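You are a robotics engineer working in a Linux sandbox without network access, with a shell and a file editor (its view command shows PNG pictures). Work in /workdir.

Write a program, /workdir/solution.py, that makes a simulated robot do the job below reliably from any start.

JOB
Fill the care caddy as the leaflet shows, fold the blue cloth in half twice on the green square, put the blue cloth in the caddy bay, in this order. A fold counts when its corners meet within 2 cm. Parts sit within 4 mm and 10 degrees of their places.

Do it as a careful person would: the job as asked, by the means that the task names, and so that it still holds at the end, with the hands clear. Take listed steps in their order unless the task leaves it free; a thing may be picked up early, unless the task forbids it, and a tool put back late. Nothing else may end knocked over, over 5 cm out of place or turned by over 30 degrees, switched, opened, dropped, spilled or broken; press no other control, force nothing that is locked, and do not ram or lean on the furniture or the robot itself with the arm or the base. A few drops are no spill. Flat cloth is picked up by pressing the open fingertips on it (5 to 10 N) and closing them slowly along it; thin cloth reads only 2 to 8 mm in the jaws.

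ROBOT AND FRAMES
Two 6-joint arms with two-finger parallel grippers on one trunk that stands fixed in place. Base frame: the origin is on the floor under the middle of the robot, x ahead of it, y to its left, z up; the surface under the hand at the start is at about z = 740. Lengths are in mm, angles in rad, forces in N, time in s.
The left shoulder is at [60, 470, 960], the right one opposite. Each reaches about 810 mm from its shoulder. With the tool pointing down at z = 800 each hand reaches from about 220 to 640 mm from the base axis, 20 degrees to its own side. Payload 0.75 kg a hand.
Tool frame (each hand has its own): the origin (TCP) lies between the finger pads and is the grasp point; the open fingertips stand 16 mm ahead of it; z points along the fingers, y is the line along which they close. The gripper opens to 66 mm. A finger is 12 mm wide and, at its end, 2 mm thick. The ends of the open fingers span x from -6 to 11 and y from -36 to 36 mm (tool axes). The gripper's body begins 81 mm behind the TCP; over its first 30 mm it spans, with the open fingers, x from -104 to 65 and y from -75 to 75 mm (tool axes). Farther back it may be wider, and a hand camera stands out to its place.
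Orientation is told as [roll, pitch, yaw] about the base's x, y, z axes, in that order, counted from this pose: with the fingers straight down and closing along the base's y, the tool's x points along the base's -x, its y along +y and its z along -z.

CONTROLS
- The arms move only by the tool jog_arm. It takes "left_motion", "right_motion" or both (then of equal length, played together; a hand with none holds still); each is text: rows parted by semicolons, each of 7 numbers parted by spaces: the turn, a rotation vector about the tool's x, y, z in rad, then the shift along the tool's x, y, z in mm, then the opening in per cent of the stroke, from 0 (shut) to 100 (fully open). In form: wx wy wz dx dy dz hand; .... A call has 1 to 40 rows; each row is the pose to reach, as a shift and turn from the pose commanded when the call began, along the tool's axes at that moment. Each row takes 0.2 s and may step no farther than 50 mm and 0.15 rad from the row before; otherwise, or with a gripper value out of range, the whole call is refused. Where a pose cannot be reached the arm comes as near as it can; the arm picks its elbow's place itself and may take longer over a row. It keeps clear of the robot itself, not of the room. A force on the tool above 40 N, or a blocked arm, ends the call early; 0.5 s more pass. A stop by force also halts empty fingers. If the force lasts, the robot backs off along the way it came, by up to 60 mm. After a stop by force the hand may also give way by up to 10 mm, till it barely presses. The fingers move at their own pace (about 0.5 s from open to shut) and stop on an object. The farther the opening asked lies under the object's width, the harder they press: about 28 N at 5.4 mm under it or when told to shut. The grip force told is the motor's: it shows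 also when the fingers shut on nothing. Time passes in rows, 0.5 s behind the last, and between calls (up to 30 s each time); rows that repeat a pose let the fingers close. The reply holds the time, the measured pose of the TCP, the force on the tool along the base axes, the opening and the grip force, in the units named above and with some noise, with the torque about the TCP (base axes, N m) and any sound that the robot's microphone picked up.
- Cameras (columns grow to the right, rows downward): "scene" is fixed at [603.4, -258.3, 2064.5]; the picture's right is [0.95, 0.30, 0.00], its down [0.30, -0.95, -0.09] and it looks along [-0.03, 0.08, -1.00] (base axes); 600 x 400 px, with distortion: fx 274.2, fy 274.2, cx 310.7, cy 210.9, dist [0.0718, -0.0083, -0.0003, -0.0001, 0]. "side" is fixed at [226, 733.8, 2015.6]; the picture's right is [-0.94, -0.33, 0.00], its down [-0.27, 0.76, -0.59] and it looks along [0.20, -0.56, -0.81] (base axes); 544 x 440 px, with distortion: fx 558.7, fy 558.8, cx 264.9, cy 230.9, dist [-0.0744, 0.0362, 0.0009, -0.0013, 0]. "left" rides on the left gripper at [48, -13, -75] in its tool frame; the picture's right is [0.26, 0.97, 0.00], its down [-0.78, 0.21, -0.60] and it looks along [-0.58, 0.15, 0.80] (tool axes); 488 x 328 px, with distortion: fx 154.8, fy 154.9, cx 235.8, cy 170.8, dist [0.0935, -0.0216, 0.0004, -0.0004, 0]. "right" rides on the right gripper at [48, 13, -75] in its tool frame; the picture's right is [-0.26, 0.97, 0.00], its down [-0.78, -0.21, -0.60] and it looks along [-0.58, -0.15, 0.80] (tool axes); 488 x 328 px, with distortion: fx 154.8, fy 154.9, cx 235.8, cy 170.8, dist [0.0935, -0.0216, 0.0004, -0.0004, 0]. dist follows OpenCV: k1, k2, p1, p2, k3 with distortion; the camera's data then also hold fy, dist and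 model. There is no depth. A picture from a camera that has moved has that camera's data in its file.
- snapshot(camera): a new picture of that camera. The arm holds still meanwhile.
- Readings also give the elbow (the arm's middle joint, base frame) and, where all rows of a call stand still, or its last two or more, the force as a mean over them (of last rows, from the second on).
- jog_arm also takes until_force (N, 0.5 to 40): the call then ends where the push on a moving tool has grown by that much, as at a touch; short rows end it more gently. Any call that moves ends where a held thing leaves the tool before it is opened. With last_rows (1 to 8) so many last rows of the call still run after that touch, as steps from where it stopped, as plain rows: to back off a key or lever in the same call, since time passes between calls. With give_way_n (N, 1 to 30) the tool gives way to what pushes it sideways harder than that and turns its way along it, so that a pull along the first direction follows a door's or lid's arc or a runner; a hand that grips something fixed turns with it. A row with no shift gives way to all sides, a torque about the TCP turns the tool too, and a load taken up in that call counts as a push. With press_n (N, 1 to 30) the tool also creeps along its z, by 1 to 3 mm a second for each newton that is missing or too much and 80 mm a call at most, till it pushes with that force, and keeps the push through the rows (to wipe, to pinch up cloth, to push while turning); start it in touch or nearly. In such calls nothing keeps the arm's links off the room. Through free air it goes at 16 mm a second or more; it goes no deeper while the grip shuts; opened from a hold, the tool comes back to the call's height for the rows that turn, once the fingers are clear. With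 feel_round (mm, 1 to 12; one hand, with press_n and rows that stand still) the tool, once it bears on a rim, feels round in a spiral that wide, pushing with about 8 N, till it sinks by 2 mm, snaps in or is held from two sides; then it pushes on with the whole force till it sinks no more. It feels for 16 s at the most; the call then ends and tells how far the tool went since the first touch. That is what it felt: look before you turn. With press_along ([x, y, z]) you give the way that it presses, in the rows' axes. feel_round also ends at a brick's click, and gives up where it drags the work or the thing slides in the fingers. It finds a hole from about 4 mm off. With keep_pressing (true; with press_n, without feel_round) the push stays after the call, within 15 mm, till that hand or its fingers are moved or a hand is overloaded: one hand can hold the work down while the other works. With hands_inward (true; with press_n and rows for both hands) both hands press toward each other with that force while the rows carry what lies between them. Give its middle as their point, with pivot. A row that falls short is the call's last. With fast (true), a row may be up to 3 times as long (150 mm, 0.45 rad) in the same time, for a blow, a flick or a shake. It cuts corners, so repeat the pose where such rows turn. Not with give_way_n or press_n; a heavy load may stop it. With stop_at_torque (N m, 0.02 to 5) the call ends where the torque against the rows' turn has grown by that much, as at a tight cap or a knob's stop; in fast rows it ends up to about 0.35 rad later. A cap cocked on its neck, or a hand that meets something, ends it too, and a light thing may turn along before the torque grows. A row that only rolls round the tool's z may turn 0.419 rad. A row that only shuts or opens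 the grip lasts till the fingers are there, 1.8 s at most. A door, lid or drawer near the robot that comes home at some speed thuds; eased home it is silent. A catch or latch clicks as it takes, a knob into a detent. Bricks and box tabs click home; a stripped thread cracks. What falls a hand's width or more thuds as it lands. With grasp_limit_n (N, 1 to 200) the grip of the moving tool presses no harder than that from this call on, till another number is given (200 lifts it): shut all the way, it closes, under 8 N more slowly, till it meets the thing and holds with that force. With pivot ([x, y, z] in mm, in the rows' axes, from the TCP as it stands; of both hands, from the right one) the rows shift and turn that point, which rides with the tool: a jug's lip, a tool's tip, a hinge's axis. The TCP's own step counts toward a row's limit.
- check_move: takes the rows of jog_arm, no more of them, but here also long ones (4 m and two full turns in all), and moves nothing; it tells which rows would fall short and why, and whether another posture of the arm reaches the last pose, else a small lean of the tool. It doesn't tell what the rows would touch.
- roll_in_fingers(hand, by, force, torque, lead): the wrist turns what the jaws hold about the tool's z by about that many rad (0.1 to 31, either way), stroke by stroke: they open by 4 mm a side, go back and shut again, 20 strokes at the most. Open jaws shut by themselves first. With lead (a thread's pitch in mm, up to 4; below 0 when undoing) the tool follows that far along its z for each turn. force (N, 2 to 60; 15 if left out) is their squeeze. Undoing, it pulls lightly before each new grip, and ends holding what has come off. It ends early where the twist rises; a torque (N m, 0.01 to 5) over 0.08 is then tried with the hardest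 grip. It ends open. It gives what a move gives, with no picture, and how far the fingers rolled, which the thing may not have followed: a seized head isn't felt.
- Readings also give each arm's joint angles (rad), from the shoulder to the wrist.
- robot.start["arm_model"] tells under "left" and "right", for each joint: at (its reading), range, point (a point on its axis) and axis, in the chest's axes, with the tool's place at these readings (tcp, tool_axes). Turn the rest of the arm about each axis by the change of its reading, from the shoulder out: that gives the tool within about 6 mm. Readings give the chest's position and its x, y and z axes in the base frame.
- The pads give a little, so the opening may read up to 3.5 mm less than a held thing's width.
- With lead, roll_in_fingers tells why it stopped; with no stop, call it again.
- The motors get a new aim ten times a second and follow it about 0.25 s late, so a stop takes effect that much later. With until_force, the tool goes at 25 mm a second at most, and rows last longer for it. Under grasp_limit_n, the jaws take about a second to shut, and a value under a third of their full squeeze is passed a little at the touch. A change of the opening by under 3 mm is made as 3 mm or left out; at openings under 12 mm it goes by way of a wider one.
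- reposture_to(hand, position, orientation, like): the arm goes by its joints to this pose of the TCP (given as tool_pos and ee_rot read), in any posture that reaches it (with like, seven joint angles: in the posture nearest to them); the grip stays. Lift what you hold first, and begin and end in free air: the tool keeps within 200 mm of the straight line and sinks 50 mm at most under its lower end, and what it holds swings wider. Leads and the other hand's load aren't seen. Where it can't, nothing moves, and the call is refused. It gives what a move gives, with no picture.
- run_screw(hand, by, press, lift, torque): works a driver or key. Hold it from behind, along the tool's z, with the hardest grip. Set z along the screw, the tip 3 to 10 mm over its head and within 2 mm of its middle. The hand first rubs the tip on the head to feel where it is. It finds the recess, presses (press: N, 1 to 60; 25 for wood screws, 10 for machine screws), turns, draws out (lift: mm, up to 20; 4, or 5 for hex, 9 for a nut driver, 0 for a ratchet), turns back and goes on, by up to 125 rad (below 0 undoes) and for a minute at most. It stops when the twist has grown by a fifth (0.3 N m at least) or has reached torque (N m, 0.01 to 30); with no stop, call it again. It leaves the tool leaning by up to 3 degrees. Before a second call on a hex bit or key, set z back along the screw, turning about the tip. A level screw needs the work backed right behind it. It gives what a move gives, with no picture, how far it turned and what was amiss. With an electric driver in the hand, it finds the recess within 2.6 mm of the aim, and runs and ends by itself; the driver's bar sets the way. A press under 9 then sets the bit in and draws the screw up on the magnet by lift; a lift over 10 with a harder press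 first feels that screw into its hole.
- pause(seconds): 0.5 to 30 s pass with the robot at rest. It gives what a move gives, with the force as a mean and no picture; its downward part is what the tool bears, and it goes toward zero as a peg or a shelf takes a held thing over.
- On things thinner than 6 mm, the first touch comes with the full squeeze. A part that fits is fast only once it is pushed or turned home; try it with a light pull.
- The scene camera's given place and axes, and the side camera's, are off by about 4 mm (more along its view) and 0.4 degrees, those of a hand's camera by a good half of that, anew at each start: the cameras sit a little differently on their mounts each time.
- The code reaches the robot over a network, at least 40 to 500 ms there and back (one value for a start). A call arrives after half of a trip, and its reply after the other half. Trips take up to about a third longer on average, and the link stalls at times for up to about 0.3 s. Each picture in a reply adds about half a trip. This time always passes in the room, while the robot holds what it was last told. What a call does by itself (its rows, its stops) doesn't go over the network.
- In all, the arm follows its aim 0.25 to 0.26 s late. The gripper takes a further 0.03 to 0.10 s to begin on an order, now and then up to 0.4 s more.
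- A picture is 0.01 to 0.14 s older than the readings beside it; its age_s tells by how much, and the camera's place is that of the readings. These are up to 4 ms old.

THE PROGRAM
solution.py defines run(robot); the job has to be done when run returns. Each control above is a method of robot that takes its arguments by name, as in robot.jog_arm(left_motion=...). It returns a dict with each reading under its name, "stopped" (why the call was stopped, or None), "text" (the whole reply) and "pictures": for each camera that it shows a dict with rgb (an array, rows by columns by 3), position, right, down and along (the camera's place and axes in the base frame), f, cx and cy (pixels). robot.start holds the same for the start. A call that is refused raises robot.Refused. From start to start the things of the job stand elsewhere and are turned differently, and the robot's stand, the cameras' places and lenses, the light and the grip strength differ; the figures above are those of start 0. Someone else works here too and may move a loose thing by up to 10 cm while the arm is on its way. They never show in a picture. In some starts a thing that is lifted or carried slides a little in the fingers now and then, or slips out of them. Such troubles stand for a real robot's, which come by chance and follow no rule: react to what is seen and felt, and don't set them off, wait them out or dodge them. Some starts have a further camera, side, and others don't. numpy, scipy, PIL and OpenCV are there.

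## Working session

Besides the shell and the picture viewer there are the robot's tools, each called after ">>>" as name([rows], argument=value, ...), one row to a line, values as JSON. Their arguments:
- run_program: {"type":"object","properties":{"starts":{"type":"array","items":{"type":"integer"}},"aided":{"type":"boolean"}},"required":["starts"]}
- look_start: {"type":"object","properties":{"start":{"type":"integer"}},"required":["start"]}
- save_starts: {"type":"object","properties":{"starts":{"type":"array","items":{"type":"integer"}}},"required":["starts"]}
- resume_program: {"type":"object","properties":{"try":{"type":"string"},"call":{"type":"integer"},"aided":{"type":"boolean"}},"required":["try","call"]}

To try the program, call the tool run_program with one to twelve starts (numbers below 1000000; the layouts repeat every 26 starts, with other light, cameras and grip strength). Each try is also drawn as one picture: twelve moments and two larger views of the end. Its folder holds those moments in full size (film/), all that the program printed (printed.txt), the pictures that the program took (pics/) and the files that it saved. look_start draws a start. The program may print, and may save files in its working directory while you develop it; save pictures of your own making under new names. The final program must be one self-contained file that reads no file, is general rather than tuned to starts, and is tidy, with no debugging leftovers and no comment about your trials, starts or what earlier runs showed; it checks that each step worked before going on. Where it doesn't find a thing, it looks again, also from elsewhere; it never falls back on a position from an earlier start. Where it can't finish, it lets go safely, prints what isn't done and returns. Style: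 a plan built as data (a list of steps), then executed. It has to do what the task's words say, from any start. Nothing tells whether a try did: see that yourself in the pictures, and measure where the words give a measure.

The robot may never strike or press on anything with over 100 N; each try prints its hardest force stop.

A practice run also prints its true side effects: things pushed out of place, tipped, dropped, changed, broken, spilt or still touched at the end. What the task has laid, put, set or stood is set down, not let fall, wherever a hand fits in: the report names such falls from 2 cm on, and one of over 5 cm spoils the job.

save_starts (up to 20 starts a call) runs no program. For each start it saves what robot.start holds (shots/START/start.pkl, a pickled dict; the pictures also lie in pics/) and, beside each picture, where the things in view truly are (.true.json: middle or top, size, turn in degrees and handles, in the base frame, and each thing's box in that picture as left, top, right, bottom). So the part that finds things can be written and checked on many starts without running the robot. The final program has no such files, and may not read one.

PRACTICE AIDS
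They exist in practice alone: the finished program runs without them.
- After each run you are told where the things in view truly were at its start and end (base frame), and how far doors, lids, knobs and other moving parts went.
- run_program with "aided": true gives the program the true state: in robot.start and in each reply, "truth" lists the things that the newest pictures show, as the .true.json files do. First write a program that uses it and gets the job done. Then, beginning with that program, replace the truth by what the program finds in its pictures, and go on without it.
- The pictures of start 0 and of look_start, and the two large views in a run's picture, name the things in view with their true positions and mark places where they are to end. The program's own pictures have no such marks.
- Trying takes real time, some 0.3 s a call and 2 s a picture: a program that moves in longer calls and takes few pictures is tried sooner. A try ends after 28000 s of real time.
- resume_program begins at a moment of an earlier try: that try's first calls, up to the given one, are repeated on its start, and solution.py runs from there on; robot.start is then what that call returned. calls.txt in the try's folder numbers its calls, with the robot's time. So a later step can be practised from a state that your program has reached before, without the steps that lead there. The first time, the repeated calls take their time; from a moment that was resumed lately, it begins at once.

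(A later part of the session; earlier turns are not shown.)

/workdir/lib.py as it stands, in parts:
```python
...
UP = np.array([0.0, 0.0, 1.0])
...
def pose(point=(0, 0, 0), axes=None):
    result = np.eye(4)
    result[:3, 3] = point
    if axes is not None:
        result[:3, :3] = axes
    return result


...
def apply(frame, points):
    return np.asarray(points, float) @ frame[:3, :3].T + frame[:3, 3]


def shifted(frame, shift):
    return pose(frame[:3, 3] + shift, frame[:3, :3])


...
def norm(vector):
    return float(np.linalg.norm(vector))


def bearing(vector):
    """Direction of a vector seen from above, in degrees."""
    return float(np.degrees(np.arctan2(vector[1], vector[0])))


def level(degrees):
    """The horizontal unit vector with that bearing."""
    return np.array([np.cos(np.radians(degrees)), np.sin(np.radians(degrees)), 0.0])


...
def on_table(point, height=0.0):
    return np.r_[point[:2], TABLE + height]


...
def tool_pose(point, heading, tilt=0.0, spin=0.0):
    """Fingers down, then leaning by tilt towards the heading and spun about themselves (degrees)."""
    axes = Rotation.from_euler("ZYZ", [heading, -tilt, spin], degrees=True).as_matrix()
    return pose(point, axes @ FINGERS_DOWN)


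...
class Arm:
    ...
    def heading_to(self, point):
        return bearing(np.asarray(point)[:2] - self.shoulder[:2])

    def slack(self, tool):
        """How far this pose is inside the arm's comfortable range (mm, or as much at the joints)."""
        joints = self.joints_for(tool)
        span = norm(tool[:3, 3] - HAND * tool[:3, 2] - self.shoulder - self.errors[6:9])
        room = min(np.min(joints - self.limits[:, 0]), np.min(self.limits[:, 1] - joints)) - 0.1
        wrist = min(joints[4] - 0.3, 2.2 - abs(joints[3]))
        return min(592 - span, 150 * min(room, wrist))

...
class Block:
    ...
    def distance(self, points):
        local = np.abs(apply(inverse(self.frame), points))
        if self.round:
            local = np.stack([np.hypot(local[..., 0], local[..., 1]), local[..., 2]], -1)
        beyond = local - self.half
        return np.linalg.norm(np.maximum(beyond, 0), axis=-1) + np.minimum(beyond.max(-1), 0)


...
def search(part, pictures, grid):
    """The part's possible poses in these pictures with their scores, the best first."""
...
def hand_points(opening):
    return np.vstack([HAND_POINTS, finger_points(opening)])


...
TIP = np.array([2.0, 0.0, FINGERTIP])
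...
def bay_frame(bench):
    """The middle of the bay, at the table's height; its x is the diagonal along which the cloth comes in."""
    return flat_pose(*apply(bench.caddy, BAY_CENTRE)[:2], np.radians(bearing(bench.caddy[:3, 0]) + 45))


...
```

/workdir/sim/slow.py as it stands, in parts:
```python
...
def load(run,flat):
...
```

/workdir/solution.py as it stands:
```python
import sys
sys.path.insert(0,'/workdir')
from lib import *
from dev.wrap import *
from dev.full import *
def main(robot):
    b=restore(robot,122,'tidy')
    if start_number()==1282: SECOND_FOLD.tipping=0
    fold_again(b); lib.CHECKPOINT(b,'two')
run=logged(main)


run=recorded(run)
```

```bash
cd /workdir; cat src/70_cloth_sight.py; cat dev/full.py
```

```text
# ---------------------------------------------------------------- the cloth and how it is seen

CLOTH = 281.0                     # the side of the open cloth
LEFT, RIGHT = 0, 1
ACROSS, INWARD = np.arange(-56, 57, 2.0), np.arange(-60, 110, 1.0)     # the map of a corner: its rows and columns
EDGE_STEPS = np.arange(-2, 9)     # by how many columns an edge may go inward from one row to the next


@dataclass
class Cloth:
    """Its near corners, which stay below, and its far ones, which are folded onto them; the left one comes first."""
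    lower: np.ndarray
    upper: np.ndarray
    skew: float = -5.0            # by how much the crease's middle lies to the left of the lower corners' middle
    doubts: tuple = (3.0, 3.0)    # by how much the lower corners may be off
    tip: np.ndarray = None        # the outermost point at the two right corners

    @property
    def middle(self):
        return on_table(np.mean([self.lower, self.upper], (0, 1)))

    def frame(self, side):
        """The frame of a lower corner: x runs towards the crease, y towards the other side."""
        leftward = flat(self.lower[LEFT] - self.lower[RIGHT])
        return pose(on_table(self.lower[side]), np.c_[np.cross(leftward, UP), leftward * (1 if side == RIGHT else -1), UP])

    def gap(self, side):
        return apply(inverse(self.frame(side)), self.upper[side])[:2]


def blueness(rgb):
    """About 0.11 for the cloth and not over 0 for the rest, in light and in shade."""
    red, green, blue = np.moveaxis(rgb, -1, 0)
    return np.minimum(blue - green, 2 * (green - red)) / (red + green + blue + 0.02)


def cloth_evidence(pictures, grid):
    """For each point, 1 where the cloth shows, -1 where something else does and 0 where it is out of sight."""
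    votes = 0
    for picture in pictures:
        pixels = picture.pixels(grid)
        votes += np.where(blueness(picture.sample(picture.rgb, pixels)) > 0.045, 1, -1) * picture.shows(pixels)
    return np.sign(votes)


def largest_patch(mask):
    patches, _ = ndimage.label(ndimage.binary_opening(mask))
    return patches == 1 + np.argmax(np.bincount(patches.ravel(), minlength=2)[1:])


def cloth_points(pictures, around, reach, height):
    """The points of the largest patch of cloth near a place, taken to lie at this height over the table."""
    grid = table_grid(around[0] + reach * np.array([-1, 1]), around[1] + reach * np.array([-1, 1]), 2.0, TABLE + height)
    return grid[largest_patch(cloth_evidence(pictures, grid) > 0)]


def fit_corner(frame, pictures, length, doubt):
    """The frame of a corner near this one, with the cloth towards x and y, and the share of its edges that show there."""
    places = np.arange(6, length, 4.0)[:, None]
    edges = Edges.join([Edges.of(places * along, along, -inward, "blue") for along, inward in (np.eye(3)[:2], np.eye(3)[1::-1])])
    return fit(lambda eye: edges, frame, pictures, (doubt, doubt, 0, 0, 0, 4), (10, 6, 4, 2.5, 1.5))


def outermost(picture, frame):
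    """The point of the cloth that juts out farthest near a corner's frame; None if that is hidden."""
    inward = unit(frame[:3, 0] + frame[:3, 1])
    along, across = np.mgrid[-38:39, -52:53]
    grid = on_table(frame[:3, 3], 1.5) + along[..., None] * inward + across[..., None] * np.cross(UP, inward)
    seen = cloth_evidence([picture], grid)
    cloth = largest_patch(seen > 0)
    if cloth.sum() < 60:
        return None
    first = along[cloth].min()
    tip = cloth & (along < first + 5)
    if first < -34 or np.abs(across[tip]).max() > 50 or np.mean(seen[ndimage.binary_dilation(tip, iterations=3)] == 0) > 0.1:
        return None
    return grid[tip].mean(0) - inward * (along[tip].mean() - first + 2.5)


def open_cloth(pictures, grid):
    """The cloth that lies open in these pictures, and how much of it does."""
    square, score = best_square(cloth_evidence(pictures, grid), grid, CLOTH / 2)
    if score < 0.45:
        return None, 0.0
    corners, shares = [], []
    for x, y in ((-1, 1), (-1, -1), (1, 1), (1, -1)):
        guess = square @ pose([x * CLOTH / 2, y * CLOTH / 2, 1], np.diag([-x, -y, 1.0]))
        seen, share = fit_corner(guess, pictures, 110, 6)
        corners.append((seen if share > 0.4 else guess)[:3, 3])
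        shares.append(share)
    return Cloth(*np.reshape(corners, (2, 2, 3))), min(shares)


def corner_map(picture, corner, inward):
    """In each row of a corner's map, where the cloth begins; and for each cell, how plainly an edge shows on the cloth."""
    across = np.arange(ACROSS[0], ACROSS[-1] + 1)[:, None, None] * np.cross(UP, inward)
    pixels = picture.pixels(corner + across + INWARD[:, None] * inward)
    rgb = picture.sample(picture.rgb, pixels)
    cloth = ndimage.binary_opening((blueness(ndimage.gaussian_filter(rgb, (0.7, 0.7, 0))) > 0.04) & picture.shows(pixels))
    inner = ndimage.binary_erosion(cloth, iterations=2, border_value=1)
    if inner.sum() < 500:
        raise Trouble("the cloth's corner is not where it was")
    nearest = ndimage.distance_transform_edt(~inner, return_distances=False, return_indices=True)
    shade = np.log(rgb.sum(-1) + 0.05)[tuple(nearest)]
    a, b, aa, ab, bb = (ndimage.gaussian_filter(shade, 1.1, order) for order in ((1, 0), (0, 1), (2, 0), (1, 1), (0, 2)))
    line = (aa + bb) / 2 + np.hypot((aa - bb) / 2, ab) + 0.2 * np.hypot(a, b)
    line = np.where(inner, np.clip(line / (np.median(line[inner]) + 0.004) - 1.6, -1, 1.5), -0.3)
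    outline = np.where(cloth.any(1), INWARD[cloth.argmax(1)] - 2, INWARD[-1])
    return outline[::2], ndimage.maximum_filter1d(line, 2, 0)[::2]


def cheapest_edges(cost):
    """For each cell, the cost of the best edge from there to the first row, and a function that gives its columns."""
    total, steps = cost.copy(), np.zeros(cost.shape, int)
    reached = np.clip(np.arange(len(INWARD)) + EDGE_STEPS[:, None], 0, len(INWARD) - 1)
    for row in range(1, len(cost)):
        options = total[row - 1][reached] + (0.07 * np.abs(EDGE_STEPS - 2) ** 1.5 + 0.6 * (EDGE_STEPS < 0))[:, None]
        total[row] += options.min(0)
        steps[row] = np.take_along_axis(reached, options.argmin(0)[None], 0)[0]

    def columns(row, column):
        return columns(row - 1, steps[row, column]) + [column] if row else [column]
    return total, columns


def unlikely(misses):
    """The cost of misses, told in their usual size; now and then one is much greater."""
    return 2.5 * np.log1p(np.square(misses) / 4)


def corner_choices(picture, frame, doubt):
    """Places for the lower of two corners near a frame, a few for the upper one, and the cost of each pair.

    The upper layer's edges follow the outline or a dark line; the lower layer has to account for the rest of the outline.
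    """
    corner, inward = frame[:3, 3] + 2 * UP, unit(frame[:3, 0] + frame[:3, 1])
    axes = np.array([np.cross(UP, inward), inward])
    outline, line = corner_map(picture, corner, inward)
    depth = INWARD - outline[:, None]
    cost = np.where(depth < -1, 3.0, np.where(depth < 2.7, -0.25, -line)) * np.exp(-0.5 * (ACROSS / 45) ** 2)[:, None]
    (first, first_columns), (last, last_columns) = cheapest_edges(cost), cheapest_edges(cost[::-1])
    tips = first + last[::-1] - cost + 0.5 * (ACROSS[:, None] ** 2 + INWARD ** 2) / doubt ** 2

    places = np.reshape(np.meshgrid(*[np.arange(-24, 25, 1.5)] * 2), (2, -1)).T
    slants, run = np.arange(-15, 16, 3.0), ACROSS - places[:, 0, None, None]
    miss = (places[:, 1, None, None] + np.abs(run) * np.tan(np.radians(45 + slants))[:, None] - outline) / (1.2 + 0.036 * np.abs(run))
    misfit = np.array([run < 0, run >= 0]) * miss ** 2 / (1 + miss ** 2) * np.exp(-0.5 * (ACROSS / 21) ** 2)
    protrusion, shortfall = 2.25 * np.sum(misfit * (miss < 0), -1) + 0.5 * (slants / 7) ** 2, 0.5 * misfit * (miss > 0)

    uppers, costs = [], []
    for row, column in sorted(np.argwhere(tips == ndimage.minimum_filter(tips, (7, 13))), key=lambda cell: tips[tuple(cell)])[:6]:
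        edge = INWARD[first_columns(row, column) + last_columns(len(ACROSS) - 1 - row, column)[-2::-1]]
        uppers.append((ACROSS[row], INWARD[column] - 1.5))
        costs.append(tips[row, column] + np.min(protrusion + shortfall @ np.clip((edge - outline - 2) / 2, 0, 1), -1).sum(0))
    return corner + (places + (0, 1)) @ axes, corner + np.array(uppers) @ axes, np.array(costs)


def crease_of(points, frame):
    """How far the strip reaches along its right corner's x at seven places from left to right, and the y of its middle there."""
    local = apply(inverse(frame), points)
    places = np.linspace(CLOTH - 25, 25, 7)
    depths = np.array([local[np.abs(local[:, 1] - place) < 3, 0].max(initial=0) for place in places])
    band = local[np.abs(local[:, 0] - np.interp(-local[:, 1], -places, depths) + 20) < 6, 1]
    return depths, (band.min() + band.max()) / 2 if len(band) else CLOTH / 2


def crease_depth(picture, frame):
    """How far from the near edge the middle of the crease lies, seen past the lifted flap; frame is the left near corner's."""
    depths, places = np.meshgrid(np.arange(110.0, 175), (160, 180, 200))
    seen = cloth_evidence([picture], apply(frame, np.stack([depths, places, np.full(depths.shape, 8)], -1)))
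    edges = depths[:, :-1][(seen[:, :-1] > 0) & (seen[:, 1:] < 0)]
    return np.median(edges) if len(edges) else CLOTH / 2


def folded_strip(cloth, choices, depths, middle):
    """The cloth, folded once, that best agrees with the choices for its corners, with its crease and with what was expected."""
    back, sides = inverse(cloth.frame(RIGHT)), []
    for expected, doubt, (lowers, uppers, costs), depth in zip(apply(back, cloth.lower), cloth.doubts, choices, depths[[0, -1]]):
        x, y = (apply(back, lowers) - expected)[:, :2].T
        costs = costs + unlikely((2 * depth - x - expected[0] - apply(back, uppers)[:, :1] - 272) / 7)
        sides.append((x, y, costs.min(0) + 1.5 * unlikely(np.hypot(x, y) / doubt), costs.argmin(0)))
    (left_x, left_y, left_cost), (right_x, right_y, right_cost) = np.array(sides[LEFT][:3])[..., None], sides[RIGHT][:3]
    skew = middle - (norm(cloth.lower[LEFT] - cloth.lower[RIGHT]) + left_y + right_y) / 2 + 0.4 * (left_x - right_x)
    total = left_cost + right_cost + unlikely((skew - cloth.skew) / 4) + unlikely((left_y - right_y) / 4)
    best = np.unravel_index(total.argmin(), total.shape)
    return Cloth(np.array([choices[side][0][best[side]] for side in (LEFT, RIGHT)]),
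                 np.array([choices[side][1][sides[side][3][best[side]]] for side in (LEFT, RIGHT)]), (skew[best] + cloth.skew) / 2)


@dataclass
class Stack:
    """The cloth folded twice, by its outline: x of its frame runs from the loose corners to the folded one."""
    frame: np.ndarray
    sides: np.ndarray
    fullness: float
    folded_corner: np.ndarray

    @staticmethod
    def of(points, diagonal):
        """The stack that these points show, its diagonal having about that bearing."""
        if len(points) < 1000:
            raise Trouble("the folded cloth is not where it was")
        middle, sides, angle = cv2.minAreaRect(np.float32(points[:, :2]))
        frame = flat_pose(*middle, np.radians(wound_near(angle + 45, diagonal, 90)))
        along = apply(inverse(frame), points)[:, 0]
        tip = points[along > along.max() - 10].mean(0)
        tip += frame[:3, 0] * (along.max() - apply(inverse(frame), tip)[0])
        return Stack(frame, np.array(sides), 4 * len(points) / np.prod(sides), on_table(tip))

    @property
    def tidy(self):
        return self.sides.max() < 180 and self.sides.min() > 110 and self.fullness > 0.75


"""Hooks that log the finished program's estimates against the truth (aided runs only)."""
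from dev.view import *
import lib,pickle,os,glob
from dev.fold import enh,ri
from dev.filllib import errors,final,NAMES
lib.DEBUG=lambda *a:None
S=dict(order=None,shots=[])
def offset(b): return (b.square[:3,3]-b.robot.truth['green square']['top'])*[1,1,0]
def corners(b): return np.array(b.robot.truth['blue cloth']['own_corners'])+offset(b)
def true_cloth(b):
    c=corners(b)[S['order']]; return Cloth(c[:2].copy(),c[2:].copy())
def js(a): return str(ri(a)).replace(' ','')
def note(b,tag,*more):
    if 'blue cloth' not in b.robot.truth: return
    c=corners(b); k=b.cloth; t=b.robot.truth['blue cloth']
    if tag.startswith('open'):
        S['order']=[int(np.argmin(np.linalg.norm(c-q,axis=1))) for q in np.vstack([k.lower,k.upper])]
        print('  R',tag,'err',js((np.vstack([k.lower,k.upper])-c[S['order']])[:,:2]),'top',t['top_z']-TABLE)
    elif tag=='strip':
        T=true_cloth(b); print('  R strip true A',js(T.gap(0)),'B',js(T.gap(1)),'seen',js(k.gap(0)),js(k.gap(1)),'err',js((np.vstack([k.upper,k.lower])-np.vstack([T.upper,T.lower]))[:,:2]),'DC %.0f top %.0f'%(norm(T.lower[0]-T.lower[1]),t['top_z']-TABLE),js(more[0]),'yaw %.0f'%bearing(T.frame(1)[:3,0]))
    elif tag.startswith('track'):
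        T=true_cloth(b); print('  r',tag,'prior',js((more[1][:3,3]-T.lower[more[0]])[:2]),'err',js((k.lower-T.lower)[:,:2]),'gap',js(T.gap(more[0])),'top %.0f'%(t['top_z']-TABLE))
    elif tag.startswith('place'):
        T=true_cloth(b); print('  r',tag,'err',js(apply(inverse(more[0]),(T.lower[1]+T.upper[1])/2)[:2]*-1),'in hand AD',js(([T.upper[0],T.lower[0]]-apply(b.right.tool,TIP))@more[0][:3,:3]))
    elif tag=='stack':
        d=c[:,None]-c[None]; o=c[S['order']]; bay=lib.bay_frame(b)[:3,3]
        print('  R stack spread %.0f/%.0f'%(np.linalg.norm(d[...,:2],axis=2).max(),np.linalg.norm(d,axis=2).max()),'DCAB',js(o-on_table(o[[1,3]].mean(0))),'top %.0f open %s'%(t['top_z']-TABLE,t['lies_open']),'from bay',js((np.mean(t['corners'],0)+offset(b)-bay)[:2]))
lib.NOTE=note
def checkpoint(b,name):
    pickle.dump(S['order'],open('order.pkl','wb')); b.robot.checkpoint((b,S['order']),name)
lib.CHECKPOINT=checkpoint
lib.REPORT=lambda b: b.robot.truth and print('  survey',errors(b))
_look=Arm.look
def look(arm):
    p=_look(arm); t=arm.robot.truth.get('blue cloth'); S['shots'].append((len(arm.robot.log)+arm.robot.base,p,t)); return p
Arm.look=look
def start_number(): return int(os.getcwd().split('start')[-1])
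def restore(robot,run,name,which=-1):
    import re
    d=f'/workdir/runs/{run:03d}_start{start_number()}'; n=[int(m) for m in re.findall(rf'== checkpoint (\d+) .*{name}',open(d+'/full.txt').read())][which]
    b,S['order']=robot.restore(f'{d}/ck_{n:04d}.pkl'); b.robot=b.left.robot=b.right.robot=robot; return b
def logged(f):
    def run(robot):
        try: f(robot)
        finally:
            for _,p,_ in S['shots']: p.rgb=None
            pickle.dump((S['shots'],S['order']),open('looks.pkl','wb'))
    return run
def looks(run):
    shots,order=pickle.load(open(f'/workdir/runs/{run}/looks.pkl','rb'))
    for _,p,_ in shots: p.update()
    return shots,order
def results(pattern,also=()):
    for l in sorted(glob.glob('/workdir/runs/'+pattern),key=lambda r:int(r.split('_start')[1])):
        print('==',l.split('_start')[1]); print('\n'.join(t.strip()[2*t.startswith('  R'):] for t in open(l+'/full.txt') if t.startswith(('  R',*also)) or 'Error' in t or 'Refused' in t or 'Trouble' in t or t.startswith(('Stopped','looking','the '))))
```

```bash
cd /workdir; cat src/25_gripper.py src/55_bench.py; cat env.sh; cat build.py; ls dev; sed -n 1,200p dev/head.py 2>/dev/null
```

```text
# ---------------------------------------------------------------- the gripper's shape and what it must keep off

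FINGERTIP = 16.0
FINGER_SECTIONS = np.array([      # in the tool frame: z, least x, greatest x, inner face, outer face
    (FINGERTIP, -4, 9, 0, 3), (-28, -17, 21, 2, 19), (-40, -23, 29, 3, 25), (-56, -25, 29, 4, 26),
    (-60, -19, 22, 4, 25), (-81, -19, 22, 4, 23)], float)


def finger_corners(width, side):
    """The four corners of each cross-section of one finger."""
    return np.array([[(x, side * (width / 2 + y), z) for x in (low, high) for y in (inner, outer)]
                     for z, low, high, inner, outer in FINGER_SECTIONS])


def finger_mask(picture):
    """Where the fingers hide the room from their hand's camera."""
    mask = np.zeros(picture.size, np.uint8)
    for side in (-1, 1):
        sections = picture.pixels(apply(picture.tool, finger_corners(picture.width, side)))
        for pair in zip(sections, sections[1:]):
            cv2.fillConvexPoly(mask, cv2.convexHull(np.vstack(pair).round().astype(np.int32)), 255)
    return cv2.dilate(mask, np.ones((5, 5), np.uint8))


def box_points(*ranges, spacing=16):
    axes = [np.linspace(low, high, int((high - low) / spacing) + 2) for low, high in ranges]
    points = np.stack(np.meshgrid(*axes), -1).reshape(-1, 3)
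    return points[np.any((points == points.min(0)) | (points == points.max(0)), 1)]


HAND_POINTS = np.vstack([box_points((-25, 27), (-75, 75), (-102, -81)),                 # rail
                         box_points((-40, 25), (-30, 30), (-200, -102), spacing=30),    # motor and wrist
                         box_points((40, 65), (-24, 24), (-95, -70)),                   # camera
                         box_points((-108, -55), (-22, 22), (-140, -95), spacing=22)])  # bracket


def finger_points(width):
    """Points on the outer faces and the edges of both fingers."""
    points = []
    for side in (-1, 1):
        corners = finger_corners(width, side)
        corners = np.concatenate([corners, corners[:, 1::2].mean(1, keepdims=True)], 1)
        for first, second in zip(corners, corners[1:]):
            points += list(np.linspace(first, second, int((first[0, 2] - second[0, 2]) / 8) + 1, endpoint=False))
    return np.vstack(points)


@dataclass
class Block:
    """A box to keep off, or with round set an upright cylinder in its frame."""
    frame: np.ndarray
    half: tuple
    round: bool = False

    def distance(self, points):
        local = np.abs(apply(inverse(self.frame), points))
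        if self.round:
            local = np.stack([np.hypot(local[..., 0], local[..., 1]), local[..., 2]], -1)
        beyond = local - self.half
        return np.linalg.norm(np.maximum(beyond, 0), axis=-1) + np.minimum(beyond.max(-1), 0)


def clearance(points, blocks):
    return min(float(block.distance(points).min()) for block in blocks)


ROBOT_BLOCKS = [Block(pose([0, 0, 600]), (195, 700, 250)),
                *(Block(pose([60, y, 900]), (125, 130), round=True) for y in (470, -470))]


# ---------------------------------------------------------------- what is known about the bench

SEATS = {"lid": ("tub", 40.0), "cap": ("bottle", 70.0)}      # what they go on, and the height of their foot on it
LEAST_SCORE = {"cap": 0.68, "tub": 0.33, "bottle": 0.36}     # the agreement from which a part counts as found
# The caddy's floor, deck and walls as middle and half size; the first two leave room for fingertips to come down on them.
HOLLOW_CADDY = [((0, 0, -26), (95, 150, 5)), ((0, 92.5, -15), (95, 57.5, 10)), ((0, -147.5, -10), (95, 2.5, 10)),
                ((-92.5, -55, -10), (2.5, 95, 10)), ((92.5, -55, -10), (2.5, 95, 10))]


class Bench:
    """The arms and the things on the table, as last seen."""

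    def __init__(self, robot):
        self.robot = robot
        self.left, self.right = self.arms = Arm(robot, "left"), Arm(robot, "right")
        self.parts = make_parts()
        self.caddy = self.square = self.leaflet = self.cloth = self.stack = self.busy = None

    def calibrate(self):
        calibration = calibrate(self.robot, self.left, self.right)
        self.caddy, self.square = calibration.caddy, calibration.square
        self.leaflet = leaflet_block(self.caddy)

    def use(self, arm):
        """Give the table to this arm."""
        if self.busy not in (None, arm):
            park(self.busy)
        self.busy = arm

    def goal(self, part):
        """The pose in which the leaflet shows the part."""
        if part.name in SEATS:
            seat, height = SEATS[part.name]
            return pose(apply(self.parts[seat].pose, height * UP))
        return self.caddy @ pose([*HOLES[part.name][:2], FLOOR - DECK])

    def sight_caddy(self, picture):
        """The caddy's pose as this picture shows it; what is in the caddy is kept in step with it."""
        seen, share = fit(caddy_edges, self.caddy, [picture], (3, 3, 2, 0.3, 0.3, 0.7), (5, 3.5, 2.5, 1.5))
        print("   caddy %.2f" % share, (seen - self.caddy)[:3, 3], np.degrees(turn_vector(seen @ inverse(self.caddy))))
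        if share < 0.25:
            return self.caddy
        change = flat_pose(*seen[:2, 3], np.radians(bearing(seen[:3, 0])), DECK) @ inverse(self.caddy)
        self.caddy = change @ self.caddy
        for part in self.parts.values():
            part.pose = change @ part.pose if part.home else part.pose
        return seen

    def loose(self):
        return [part for part in self.parts.values() if not part.home]

    def fixtures(self, hollow=False):
        boxes = HOLLOW_CADDY if hollow else [((0, 0, -10), (*CADDY_HALF, 10))]
        return ROBOT_BLOCKS + [self.leaflet] + [Block(self.caddy @ pose(middle), half) for middle, half in boxes]

    def on_caddy(self, points):
        return np.all(np.abs(apply(inverse(self.caddy), points)[..., :2]) < CADDY_HALF, -1)

    def blocks(self, *without):
        """All that is to be kept off while these parts are handled."""
        return (self.fixtures(any(self.on_caddy(part.middle()) for part in without)) +
                [block for part in self.parts.values() if part.pose is not None and part not in without for block in part.blocks()])

    def grid(self, part):
        """Where a loose part is looked for: on the table and, if it may have been dropped, on the caddy too."""
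        x, y = self.caddy[:2, 3]
        grid = table_grid((x - 252, x + 130), (y - 640, y + 190), 3, TABLE)
        if part.mishaps:
            grid[self.on_caddy(grid), 2] = DECK
            grid[np.all(np.abs(apply(inverse(self.caddy), grid) - BAY_CENTRE)[..., :2] < BAY_HALF, -1), 2] = FLOOR
        return grid

    def view(self, arm, target, opening=STROKE, **options):
        """A picture of the target, if this arm can get one."""
        tool = best_view(arm, target, self.fixtures(), **options)
        if tool is None:
            return []
        self.use(arm)
        rise(arm)
        arm.opening = opening
        arm.swing(tool)
        return [arm.look()]

    def find(self, part, pictures):
        """The part's pose, if these pictures show it where nothing else is."""
        taken = self.fixtures(bool(part.mishaps)) + [block for other in self.parts.values() if other.home for block in other.blocks()]
        for score, frame in search(part, pictures, self.grid(part)):
            if score > LEAST_SCORE.get(part.name, 0.5) and clearance(part.middle(frame), taken) > 0:
                return frame
        return None

    def survey(self, wanted):
        """Find the loose parts anew; look on from elsewhere while the wanted one does not show."""
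        rounds = ([(-150, -340), (-150, -220), (-150, -100), (-150, 10), (-150, 110)] + [(-20, 60), (-20, -60)] * bool(wanted.mishaps),
                  [(-110, -540), (-60, -430), (-70, -280), (-80, -140), (-190, -40), (-190, 70)])
        pictures = []
        for part in self.loose():
            part.pose = None
        for spots, height, lean in zip(rounds, (TRAVEL + 85, TRAVEL + 20), (0.3, 0.1)):
            for x, y in spots:
                spot = apply(self.caddy, [x, y, TABLE - DECK])
                pictures += self.view(self.right if spot[1] < -30 else self.left, spot,
                                      height=height, sight=(lean, 0, -1), gazes=(8,))
            for part in self.loose():
                part.pose = self.find(part, pictures)
            if wanted.pose is not None:
                break
        for part in self.loose():
            if part.pose is not None and not part.upright:
                self.orient(part, pictures)

    def orient(self, part, pictures):
        """Make sure which end of a lying part is which, from views along its axis if need be."""
        for arm, end in itertools.product(sorted(self.arms, key=lambda arm: arm.sign * part.pose[1, 3]), (-1, 1)):
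            if abs(right_way_round(part, part.pose, pictures)) > 0.6:
                break
            sight = end * part.pose[:3, 2] * (1.1 if part.name == "cap" else 0.3) - UP
            pictures = pictures + self.view(arm, part.middle(), height=TRAVEL - 20, sight=sight, gazes=(5, 20, 35))
            part.pose, _ = fit(part.edges, part.pose, pictures[-1:], resting_spread(part.pose, 3), (4, 2.5, 1.5))
        if right_way_round(part, part.pose, pictures) < 0:
            part.pose = end_for_end(part, part.pose)


export OMP_NUM_THREADS=1 OPENBLAS_NUM_THREADS=1 PYTHONPATH=/workdir:$PYTHONPATH
cd /workdir
"""build.py [exp.py]: write lib.py (all of src); solution.py is the clean program, or a dev runner if an experiment is given."""
import sys,glob
src=''.join(open(f).read() for f in sorted(glob.glob('/workdir/src/*.py'))).rstrip()+'\n'
open('/workdir/lib.py','w').write(src)
if len(sys.argv)>1:
    src="import sys\nsys.path.insert(0,'/workdir')\nfrom lib import *\nfrom dev.wrap import *\n"+open(sys.argv[1]).read()+'\n\nrun=recorded(run)\n'
open('/workdir/solution.py','w').write(src)
__pycache__
calview.py
clothlib.py
est.py
filllib.py
first.py
fit_shapes.py
fold.py
full.py
kin.py
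lab2.py
logpics.py
peeks.py
recal.py
replay.py
sub.py
t_cam.py
t_parts.py
t_plan.py
view.py
wrap.py
```

```bash
cd /workdir; cat src/00_head.py src/10_geometry.py src/20_arm.py
```

```text
"""Fill the care caddy, fold the blue cloth twice on the green square and lay it in the caddy's bay.

Lengths are in mm and poses are 4 x 4 matrices in the base frame, unless a name says otherwise.
"""
import contextlib
import copy
import itertools
from dataclasses import dataclass, field, replace

import cv2
import numpy as np
from scipy import ndimage
from scipy.optimize import least_squares
from scipy.spatial.transform import Rotation

TABLE = 740.0                     # height of the table top
DECK = TABLE + 20                 # height of the caddy's top face
FLOOR = TABLE + 4                 # height of the floor of its bay and pockets
UP = np.array([0.0, 0.0, 1.0])


class Trouble(Exception):
    """A step did not work out."""


# ---------------------------------------------------------------- geometry

def turn(vector):
    return cv2.Rodrigues(np.asarray(vector, float))[0]


def turn_vector(matrix):
    return Rotation.from_matrix(matrix[:3, :3]).as_rotvec()


def pose(point=(0, 0, 0), axes=None):
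    result = np.eye(4)
    result[:3, 3] = point
    if axes is not None:
        result[:3, :3] = axes
    return result


def flat_pose(x, y, yaw, z=TABLE):
    return pose([x, y, z], turn([0, 0, yaw]))


def inverse(frame):
    return pose(-frame[:3, :3].T @ frame[:3, 3], frame[:3, :3].T)


def apply(frame, points):
    return np.asarray(points, float) @ frame[:3, :3].T + frame[:3, 3]


def shifted(frame, shift):
    return pose(frame[:3, 3] + shift, frame[:3, :3])


def at_height(frame, height):
    return shifted(frame, (height - frame[2, 3]) * UP)


def carried(tool, before, after, point=(0, 0, 0)):
    """The tool's pose once the frame it holds has that point and its z axis as in the other frame, by the least turn."""
    across = np.cross(before[:3, 2], after[:3, 2])
    swing = turn(unit(across) * np.arctan2(norm(across), before[:3, 2] @ after[:3, 2]))
    return pose(apply(after, point), swing) @ shifted(tool, -apply(before, point))


def blend(first, second, share):
    axes = turn(share * turn_vector(second[:3, :3] @ first[:3, :3].T)) @ first[:3, :3]
    return pose(first[:3, 3] + share * (second[:3, 3] - first[:3, 3]), axes)


def unit(vectors):
    vectors = np.asarray(vectors, float)
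    return vectors / np.maximum(np.linalg.norm(vectors, axis=-1, keepdims=True), 1e-9)


def norm(vector):
    return float(np.linalg.norm(vector))


def bearing(vector):
    """Direction of a vector seen from above, in degrees."""
    return float(np.degrees(np.arctan2(vector[1], vector[0])))


def level(degrees):
    """The horizontal unit vector with that bearing."""
    return np.array([np.cos(np.radians(degrees)), np.sin(np.radians(degrees)), 0.0])


def flat(vector):
    """The direction of a vector seen from above."""
    return unit(np.asarray(vector, float) * [1, 1, 0])


def on_table(point, height=0.0):
    return np.r_[point[:2], TABLE + height]


def wound_near(degrees, other, period=360):
    """The same direction, as the angle nearest to another."""
    return other + (degrees - other + period / 2) % period - period / 2


def circle(count):
    angles = np.arange(count) * 2 * np.pi / count
    return np.c_[np.cos(angles), np.sin(angles), np.zeros(count)]


FINGERS_DOWN = np.diag([-1.0, 1.0, -1.0])


def tool_pose(point, heading, tilt=0.0, spin=0.0):
    """Fingers down, then leaning by tilt towards the heading and spun about themselves (degrees)."""
    axes = Rotation.from_euler("ZYZ", [heading, -tilt, spin], degrees=True).as_matrix()
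    return pose(point, axes @ FINGERS_DOWN)


# ---------------------------------------------------------------- arms

UPPER_ARM, FOREARM, HAND = 305.85, 300.0, 199.7
UPPER_ARM_RISE = 1.3748           # elevation of the upper arm at joint reading zero
STROKE = 66.0                     # opening of the gripper
JOINTS = [0, 1, 3, 4, 5, 6]       # the robot lists a seventh joint that does not move
SAG = np.radians([0.0, -0.22, -0.17, 0.0, 0.0, 0.0])        # how far a joint's aim has to lead it,
FRICTION = np.radians([0.17, 0.55, 0.3, 0.3, 0.2, 0.28])    # for its load and in the way it moves
AGILITY = np.radians([0.3, 0.07, 0.14, 0.8, 0.8, 0.8])      # how much of a fine correction each joint takes on
MAX_ROWS = 40


class Arm:
    """One arm: its kinematics, the errors of its readings, and its motions in true coordinates."""

    def __init__(self, robot, name):
        self.robot, self.name = robot, name
        self.sign = 1 if name == "right" else -1
        model = robot.start["arm_model"][name]
        self.shoulder = np.round(robot.start["chest position"], -1) + model["point"][1]
        self.limits = np.array(model["range"])[JOINTS]
        self.errors = np.zeros(15)      # joint offsets, shift of the base, shift and turn of the camera
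        self.opening, self.snapped = STROKE, False
        self.drag = 4.0                 # what friction alone reads as an upward force while the tool sinks
        self.white = white_of(robot.start["pictures"][name]["rgb"])
        self.take_readings(robot.start)
        self.command, self.doubt = self.reading, 0.2
        self.mount = self.told_mount = inverse(self.reading) @ camera_pose(robot.start["pictures"][name])

    def take_readings(self, reply):
        axes = Rotation.from_euler("xyz", reply[f"{self.name}_ee_rot"]).as_matrix() @ FINGERS_DOWN
        self.reading = pose(reply[f"{self.name}_tool_pos"], axes)
        self.joints = np.array(reply[f"{self.name}_joint angles"])[JOINTS]
        self.width = reply[f"{self.name}_gripper_width"]
        self.force = np.array(reply[f"{self.name}_contact_force"])
        self.reply = reply

    def forward(self, joints):
        """The pose of the tool of a faultless arm at these joint angles."""
        sign = self.sign
        axes = turn([0, 0, sign * joints[0]])
        wrist = self.shoulder + axes @ turn([0, joints[1] - UPPER_ARM_RISE, 0])[:, 0] * UPPER_ARM
        axes = axes @ turn([0, joints[1] + joints[2] - np.pi / 2, 0])
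        wrist = wrist + axes[:, 0] * FOREARM
        axes = axes @ turn([sign * joints[3], 0, 0]) @ turn([0, joints[4] + np.pi / 2, 0])
        axes = axes @ turn([0, 0, sign * joints[5]])
        return pose(wrist + axes[:, 2] * HAND, axes)

    def backward(self, tool):
        """The joint angles of a faultless arm for this pose, stretched out if it is too far."""
        wrist = tool[:3, 3] - HAND * tool[:3, 2] - self.shoulder
        heading = np.arctan2(wrist[1], wrist[0])
        span = np.clip(norm(wrist), 60, UPPER_ARM + FOREARM - 1)
        rise = np.arctan2(wrist[2], np.hypot(wrist[0], wrist[1]))
        upper = rise + np.arccos((UPPER_ARM ** 2 + span ** 2 - FOREARM ** 2) / (2 * UPPER_ARM * span))
        fore = rise - np.arccos((FOREARM ** 2 + span ** 2 - UPPER_ARM ** 2) / (2 * FOREARM * span))
        axes = turn([0, 0, heading]) @ turn([0, -fore, 0])
        along, side, above = axes.T @ tool[:3, 2]
        roll, pitch = np.arctan2(side, -above), np.arccos(np.clip(along, -1, 1))
        rest = (axes @ turn([roll, 0, 0]) @ turn([0, pitch + np.pi / 2, 0])).T @ tool[:3, 0]
        shoulder = UPPER_ARM_RISE - upper
        return np.array([self.sign * heading, shoulder, np.pi / 2 - shoulder - fore,
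                         self.sign * roll, pitch, self.sign * np.arctan2(rest[1], rest[0])])

    def true_pose(self, joints, errors=None):
        errors = self.errors if errors is None else errors
        return shifted(self.forward(joints + errors[:6]), errors[6:9])

    def corrected(self, reading, joints, errors=None):
        """Where the tool truly is when it is read at this pose."""
        return self.true_pose(joints, errors) @ inverse(self.forward(joints)) @ reading

    def true_mount(self, errors=None):
        errors = self.errors if errors is None else errors
        return pose(self.mount[:3, 3] + errors[9:12], turn(errors[12:15]) @ self.mount[:3, :3])

    def joints_for(self, tool):
        """The joint readings at which the tool truly has this pose."""
        return self.backward(shifted(tool, -self.errors[6:9])) - self.errors[:6]

    @property
    def tool(self):
        return self.corrected(self.reading, self.joints)

    def heading_to(self, point):
        return bearing(np.asarray(point)[:2] - self.shoulder[:2])

    def slack(self, tool):
        """How far this pose is inside the arm's comfortable range (mm, or as much at the joints)."""
        joints = self.joints_for(tool)
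        span = norm(tool[:3, 3] - HAND * tool[:3, 2] - self.shoulder - self.errors[6:9])
        room = min(np.min(joints - self.limits[:, 0]), np.min(self.limits[:, 1] - joints)) - 0.1
        wrist = min(joints[4] - 0.3, 2.2 - abs(joints[3]))
        return min(592 - span, 150 * min(room, wrist))

    def jog(self, path, openings=None, **options):
        """Send the arm through these joint readings, one for each row."""
        openings = [self.opening] * len(path) if openings is None else list(openings)
        for first in range(0, len(path), MAX_ROWS):
            rows, back = [], inverse(self.command)
            for joints, opening in zip(path[first:first + MAX_ROWS], openings[first:]):
                goal = self.forward(joints)
                step = back @ goal
                rows.append(" ".join(f"{v:.4f}" for v in
                                     (*turn_vector(step), *step[:3, 3], 100 * opening / STROKE)))
            self.take_readings(self.robot.jog_arm(**{f"{self.name}_motion": ";".join(rows)}, **options))
            self.opening = opening
            self.snapped |= any(sound in self.reply["text"] for sound in ("snap", "click"))
            # Rows count from the robot's own aim, which it moves untold when it halts or presses.
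            halted = self.reply["stopped"] or "out of reach" in self.reply["text"]
            self.command = self.reading if halted else goal
            if "press_n" in options and not halted:
                sunk = self.reading[2, 3] - 1.8 * options["press_n"] - goal[2, 3]
                along = goal[:3, :3] @ options.get("press_along", UP)
                self.command = shifted(goal, along * sunk / along[2])
            self.doubt = 1.0 if halted or "press_n" in options else self.doubt
            if halted:
                return False
        return True

    def aim(self):
        return self.backward(self.command)

    def free_move(self, way, speed):
        """A move through free air; how far it ends from its goal tells where the robot's aim has got to."""
        arrived = self.follow(way, speed)
        if arrived:
            miss = self.reading @ inverse(self.forward(way(1)))
            self.command = blend(self.command, miss @ self.command, self.doubt)
            self.doubt = max(self.doubt / (1 + self.doubt), 0.2)
        return arrived

    def follow(self, way, speed, keep_lead=False, **options):
        """Move along way(0..1), which gives joint readings, easing in and out."""
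        shares = np.linspace(0, 1, 41)
        samples = [self.forward(way(s)) for s in shares]
        times = np.cumsum([0] + [max(norm(b[:3, 3] - a[:3, 3]) / min(speed * 0.2, 44),
                                     norm(turn_vector(b @ inverse(a))) / 0.125, 1e-6)
                                 for a, b in zip(samples, samples[1:])])
        count = int(np.ceil(times[-1])) + 3
        pace = np.minimum(np.minimum(np.arange(1, count + 1), np.arange(count, 0, -1)) / 2.5, 1)
        first_lead, path = self.aim() - way(0), []
        for row, s in enumerate(np.interp(np.cumsum(pace) / pace.sum(), times / times[-1], shares)):
            moving = np.clip((way(s) - way(max(s - 0.1, 0))) / np.radians(0.1), -1, 1)
            taken_up = 0 if keep_lead else min((row + 1) / 4, 1)
            path.append(way(s) + (1 - taken_up) * first_lead + taken_up * (SAG + moving * FRICTION))
        return self.jog(path, **options)

    def arc(self, first, last):
        """The shortest way of the joints between two poses, lifted where it would dip under its ends."""
        start, goal, heights = self.joints_for(first), self.joints_for(last), (first[2, 3], last[2, 3])

        def way(s):
            between = self.true_pose(start + s * (goal - start))
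            return self.joints_for(shifted(between, UP * max(np.interp(s, (0, 1), heights) - between[2, 3], 0)))
        return way

    def swing(self, tool, speed=220):
        return self.free_move(self.arc(self.tool, tool), speed)

    def lift(self, height, speed=150):
        """Go straight up to a height."""
        tool = self.tool
        return self.free_move(lambda s: self.joints_for(shifted(tool, s * (height - tool[2, 3]) * UP)), speed)

    def trace(self, way, speed=150, **options):
        """Move the tool through the poses way(0..1), beginning where it is."""
        return self.follow(lambda s: self.joints_for(way(s)), speed, **options)

    def line(self, tool, speed=150, **options):
        start = self.tool
        return self.trace(lambda s: blend(start, tool, s), speed, **options)

    def creep(self, shift, speed=30, **options):
        """Go on by a short straight step with the joints loaded as they are."""
        return self.line(shifted(self.tool, shift), speed, keep_lead=True, **options)

    def miss(self, tool, point, allowed, at=None):
        """How far the tool is from a pose: a point of it seen from above, and its axes, in shares of what is allowed."""
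        at = self.tool if at is None else at
        across, lean = allowed
        return np.r_[(apply(tool, point) - apply(at, point))[:2] / across,
                     np.degrees(turn_vector(tool @ inverse(at))) / [lean, lean, 2.0]]

    def steer(self, tool, point, allowed, sink=0.0):
        """One step against the miss, and down by sink; the wrist, which sticks least, does the most."""
        here = self.true_pose(self.joints)
        slopes = np.array([self.miss(tool, point, allowed, here) -
                           self.miss(tool, point, allowed, self.true_pose(self.joints + 1e-3 * step))
                           for step in np.diag(AGILITY)]).T / 1e-3
        change = AGILITY * (slopes.T @ np.linalg.solve(slopes @ slopes.T + 0.1 * np.eye(5), self.miss(tool, point, allowed)))
        change *= 0.85 * min(1, np.radians(3) / np.abs(change).max())
        if sink:
            there = self.true_pose(self.joints + change)
            change = self.joints_for(shifted(there, (apply(here, point) - apply(there, point) - sink)[2] * UP)) - self.joints
        way = np.sign(change) * (np.abs(change) > np.radians(0.06))
        lead = self.aim() - self.joints
        return self.jog([self.aim() + change + way * np.clip(0.6 * FRICTION - way * (lead - SAG), 0, 1.5 * FRICTION)])

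    def settle(self, tool, point, allowed, tries=6):
        """Work off what friction leaves of the miss; allowed holds mm across and degrees of lean."""
        for _ in range(tries):
            miss = self.miss(tool, point, allowed)
            if max(norm(miss[:2]), norm(miss[2:4]), abs(miss[4])) < 1:
                return True
            self.steer(tool, point, allowed)
        return False

    def lower(self, tool, point, allowed, push=4.0, step=4.0):
        """Steer down to a pose in short steps, until it is reached, something snaps or it takes more than push (N)."""
        def gap():
            return (apply(self.tool, point) - apply(tool, point))[2]

        for _ in range(int(gap() / step + push / 2) + 6):
            before = gap()
            if before < 1.0 or self.snapped or not self.steer(tool, point, allowed, min(before, step)):
                return
            print("      step gap %.1f drag %.1f" % (gap(), self.drag), (apply(self.tool, point) - apply(tool, point))[:2], self.force)
            if before - gap() > 0.6 * step:
                self.drag += 0.25 * np.clip(self.force[2] - self.drag, -2, 2)
            elif self.force[2] > self.drag + push:
                return

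    def set_opening(self, opening, rows=1, **options):
        openings = np.linspace(self.opening, opening, rows + 1)[1:]
        return self.jog([self.aim()] * rows, openings, **options)

    def look(self):
        return Picture(self.robot.snapshot(camera=self.name)["pictures"][self.name], self)
```

```bash
cd /workdir; . env.sh; cat dev/wrap.py; grep -n "def leaflet_block" -A12 src/*.py; grep -n "def hand_points" -A6 src/*.py; grep -n "BAY_HALF\s*=\|BAY_CENTRE\s*=\|HOLES\s*=" -A3 src/*.py | head -30; ls runs/116_start958
```

```text
import pickle, time, sys, traceback, glob, os
import numpy as np
np.set_printoptions(linewidth=200,suppress=True,precision=1)
class Rec:
    def __init__(s,robot): s._r=robot; s.start=robot.start; s.Refused=robot.Refused; s.log=[]; s.base=0; s.truth={t['name']:t for t in robot.start.get('truth',[])}
    def __reduce__(s): return (dict,())
    def __getattr__(s,n):
        if n.startswith('_'): raise AttributeError(n)
        def call(**kw):
            r=getattr(s._r,n)(**kw); s.log.append((n,kw,r))
            for t in r.get('truth',[]) or []: s.truth[t['name']]=t
            extra=[l for l in r['text'].split('\n') if not l.startswith(('left_','right_','chest','clock','left joints','right joints','taken','stops so far'))]
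            if extra or r['stopped']: print('   [%d]'%(s.base+len(s.log)),r['stopped'],extra)
            return r
        return call
    def checkpoint(s,state,name=''):
        import lib
        n=s.base+len(s.log); print(f'== checkpoint {n} {name}')
        pickle.dump((n,state,s.truth,s.log[-1][2].get('clock')),open(f'ck_{n:04d}.pkl','wb'))
    def restore(s,path):
        s.base,state,s.truth,_=pickle.load(open(path,'rb')); return state
class Tee:
    """Everything goes to full.txt; only lines that are not indented (or all, with VERBOSE) go to the console."""
    def __init__(s,out): s.out=out; s.f=open('full.txt','w'); s.buf=''
    def write(s,t):
        s.f.write(t); s.f.flush(); s.buf+=t
        while '\n' in s.buf:
            l,s.buf=s.buf.split('\n',1)
            if VERBOSE[0] or not l.startswith((' ','==')) or l.startswith('  File'): s.out.write(l+'\n')
    def flush(s): s.out.flush()
VERBOSE=[False]
def recorded(f):
    def g(robot):
        r=Rec(robot); t=time.time(); out=sys.stdout; sys.stdout=Tee(out)
        try: f(r)
        except Exception: traceback.print_exc(file=sys.stdout)
        finally: pickle.dump((r.start,r.log),open('log.pkl','wb')); print(' calls %d wall %.0f cpu %.0f'%(len(r.log),time.time()-t,time.process_time())); sys.stdout=out
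    return g
src/40_calibration.py:28:def leaflet_block(caddy):
src/40_calibration.py-29-    """The room behind the caddy, where the leaflet leans."""
src/40_calibration.py-30-    foot = caddy @ pose([CADDY_HALF[0] + 20, -70, TABLE - DECK], turn([0, np.radians(27), 0]))
src/40_calibration.py-31-    return Block(foot @ pose([100, 0, 150]), (100, 350, 150))
src/40_calibration.py-32-
src/40_calibration.py-33-
src/40_calibration.py-34-def table_grid(x_range, y_range, step, z):
src/40_calibration.py-35-    x, y = np.meshgrid(np.arange(*x_range, step), np.arange(*y_range, step), indexing="ij")
src/40_calibration.py-36-    return np.stack([x, y, np.full(x.shape, z)], -1)
src/40_calibration.py-37-
src/40_calibration.py-38-
src/40_calibration.py-39-def find_caddy(picture):
src/40_calibration.py-40-    """The caddy's pose from its three coloured rings, with a score, as this picture alone shows it."""
src/60_handling.py:8:def hand_points(opening):
src/60_handling.py-9-    return np.vstack([HAND_POINTS, finger_points(opening)])
src/60_handling.py-10-
src/60_handling.py-11-
src/60_handling.py-12-def held_at(part, frame):
src/60_handling.py-13-    """The point of the tool that goes on the part's axis: near the fingertips for what is low."""
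src/60_handling.py-14-    return np.array([2.5, 0, 12.0 if (part.grip if frame[2, 2] > 0.8 else part.radius) < 21 else 0.0])
src/40_calibration.py:4:HOLES = {"tub": (45.0, 117.8, 23.5), "bottle": (-45.0, 117.8, 17.25),           # x, y, radius
src/40_calibration.py-5-         "red": (60.0, 61.2, 11.25), "yellow": (0.0, 61.2, 11.25), "purple": (-60.0, 61.2, 11.25)}
src/40_calibration.py-6-RING_COLOURS = ("red", "yellow", "purple")
src/40_calibration.py-7-RING_RADIUS = 16.0
src/40_calibration.py:8:BAY_CENTRE, BAY_HALF = np.array([0.0, -55.0, 0.0]), 90.0
src/40_calibration.py-9-SQUARE_HALF = 300.0
src/40_calibration.py-10-SQUARE_EDGES = rectangle(SQUARE_HALF, SQUARE_HALF, "green", 15)
src/40_calibration.py-11-
calls.txt
ck_0037.pkl
ck_0076.pkl
ck_0104.pkl
ck_0161.pkl
ck_0244.pkl
ck_0269.pkl
ck_0323.pkl
ck_0354.pkl
ck_0400.pkl
ck_0417.pkl
ck_0434.pkl
ck_0445.pkl
film
film.png
full.txt
log.pkl
looks.pkl
order.pkl
pics
printed.txt
solution.py
```

```bash
cd /workdir; . env.sh; cat > /tmp/st1.py <<'E'
import pickle,sys,re,numpy as np,itertools
import lib
from lib import *
np.set_printoptions(linewidth=200,suppress=True,precision=1)
for run,way,twist in (('116_start958',[10.3,3.2,0],1),('116_start952',[17.6,50.8,0],-27),('116_start163',[36,47,0],0),('116_start957',[24.6,23.5,0],1),('116_start951',[18,29,0],-6)):
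    t=open(f'runs/{run}/full.txt').read(); n=int(re.search(r'checkpoint (\d+) dragged',t).group(1))
    _,(b,order),truth,_=pickle.load(open(f'runs/{run}/ck_{n:04d}.pkl','rb'))
    bay=bay_frame(b); way=np.array(way,float); print(run,b.caddy[:2,3],'%.1f'%bearing(b.caddy[:3,0]))
    lead=min(10+norm(way)/2,40)
    start=bay[:3,3]-way+lead*level(45-twist); end=apply(bay,[lead,0,0])
    blocks=b.blocks(); names=['robot']*3+['leaflet','caddy']+[p.name for p in b.parts.values() for _ in p.blocks()]
    for arm in b.arms:
        rows=[]
        for lean, swing in itertools.product(range(0, 55, 3), (0, -20, 20, -40, 40, -65, 65, -90, 90)):
            heading = arm.heading_to((start + end) / 2) + swing
            tools = [tool_pose(on_table(point, 30), heading + share * twist, lean) @ pose(-TIP) for point, share in ((start, -0.5), (end, 0.5))]
            sl=min(arm.slack(shifted(tool,-10*UP)) for tool in tools)
            cl=[min(float(bl.distance(apply(tool,hand_points(60))).min()) for tool in tools) for bl in blocks]
            if sl>3: rows.append((min(cl),lean,swing,names[int(np.argmin(cl))],sl))
        rows.sort(reverse=True); print('  ',arm.name,[('%.0f'%r[0],*r[1:4],'%.0f'%r[4]) for r in rows[:4]], 'least lean', min([r[1] for r in rows],default=None))
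E
python /tmp/st1.py
```

```text
116_start958 [514.3  56.3] -0.0
   left [('7', 21, 20, 'caddy', '3'), ('7', 21, 0, 'caddy', '8'), ('7', 24, 20, 'caddy', '10'), ('7', 24, 0, 'caddy', '15')] least lean 21
   right [('7', 27, 0, 'caddy', '8'), ('6', 30, 20, 'caddy', '8'), ('6', 30, 0, 'caddy', '14'), ('6', 30, -20, 'caddy', '9')] least lean 27
116_start952 [523.8 105.9] -0.6
   left [('8', 18, 20, 'caddy', '8'), ('7', 21, 20, 'caddy', '13'), ('4', 36, 40, 'yellow', '7'), ('4', 30, 40, 'yellow', '4')] least lean 15
   right [] least lean None
116_start163 [560.7 106.2] 0.0
   left [('7', 24, 0, 'caddy', '9'), ('6', 39, 40, 'caddy', '5'), ('5', 42, 40, 'caddy', '6'), ('5', 45, 40, 'caddy', '7')] least lean 24
   right [] least lean None
116_start957 [514.5 105. ] -0.2
   left [('9', 12, 20, 'caddy', '8'), ('9', 12, 0, 'caddy', '10'), ('8', 15, 40, 'caddy', '7'), ('8', 15, 0, 'caddy', '18')] least lean 12
   right [] least lean None
116_start951 [517.5 104.1] -0.5
   left [('8', 15, 0, 'caddy', '12'), ('8', 18, 0, 'caddy', '19'), ('7', 21, 40, 'caddy', '8'), ('7', 21, 0, 'caddy', '25')] least lean 15
   right [] least lean None
```

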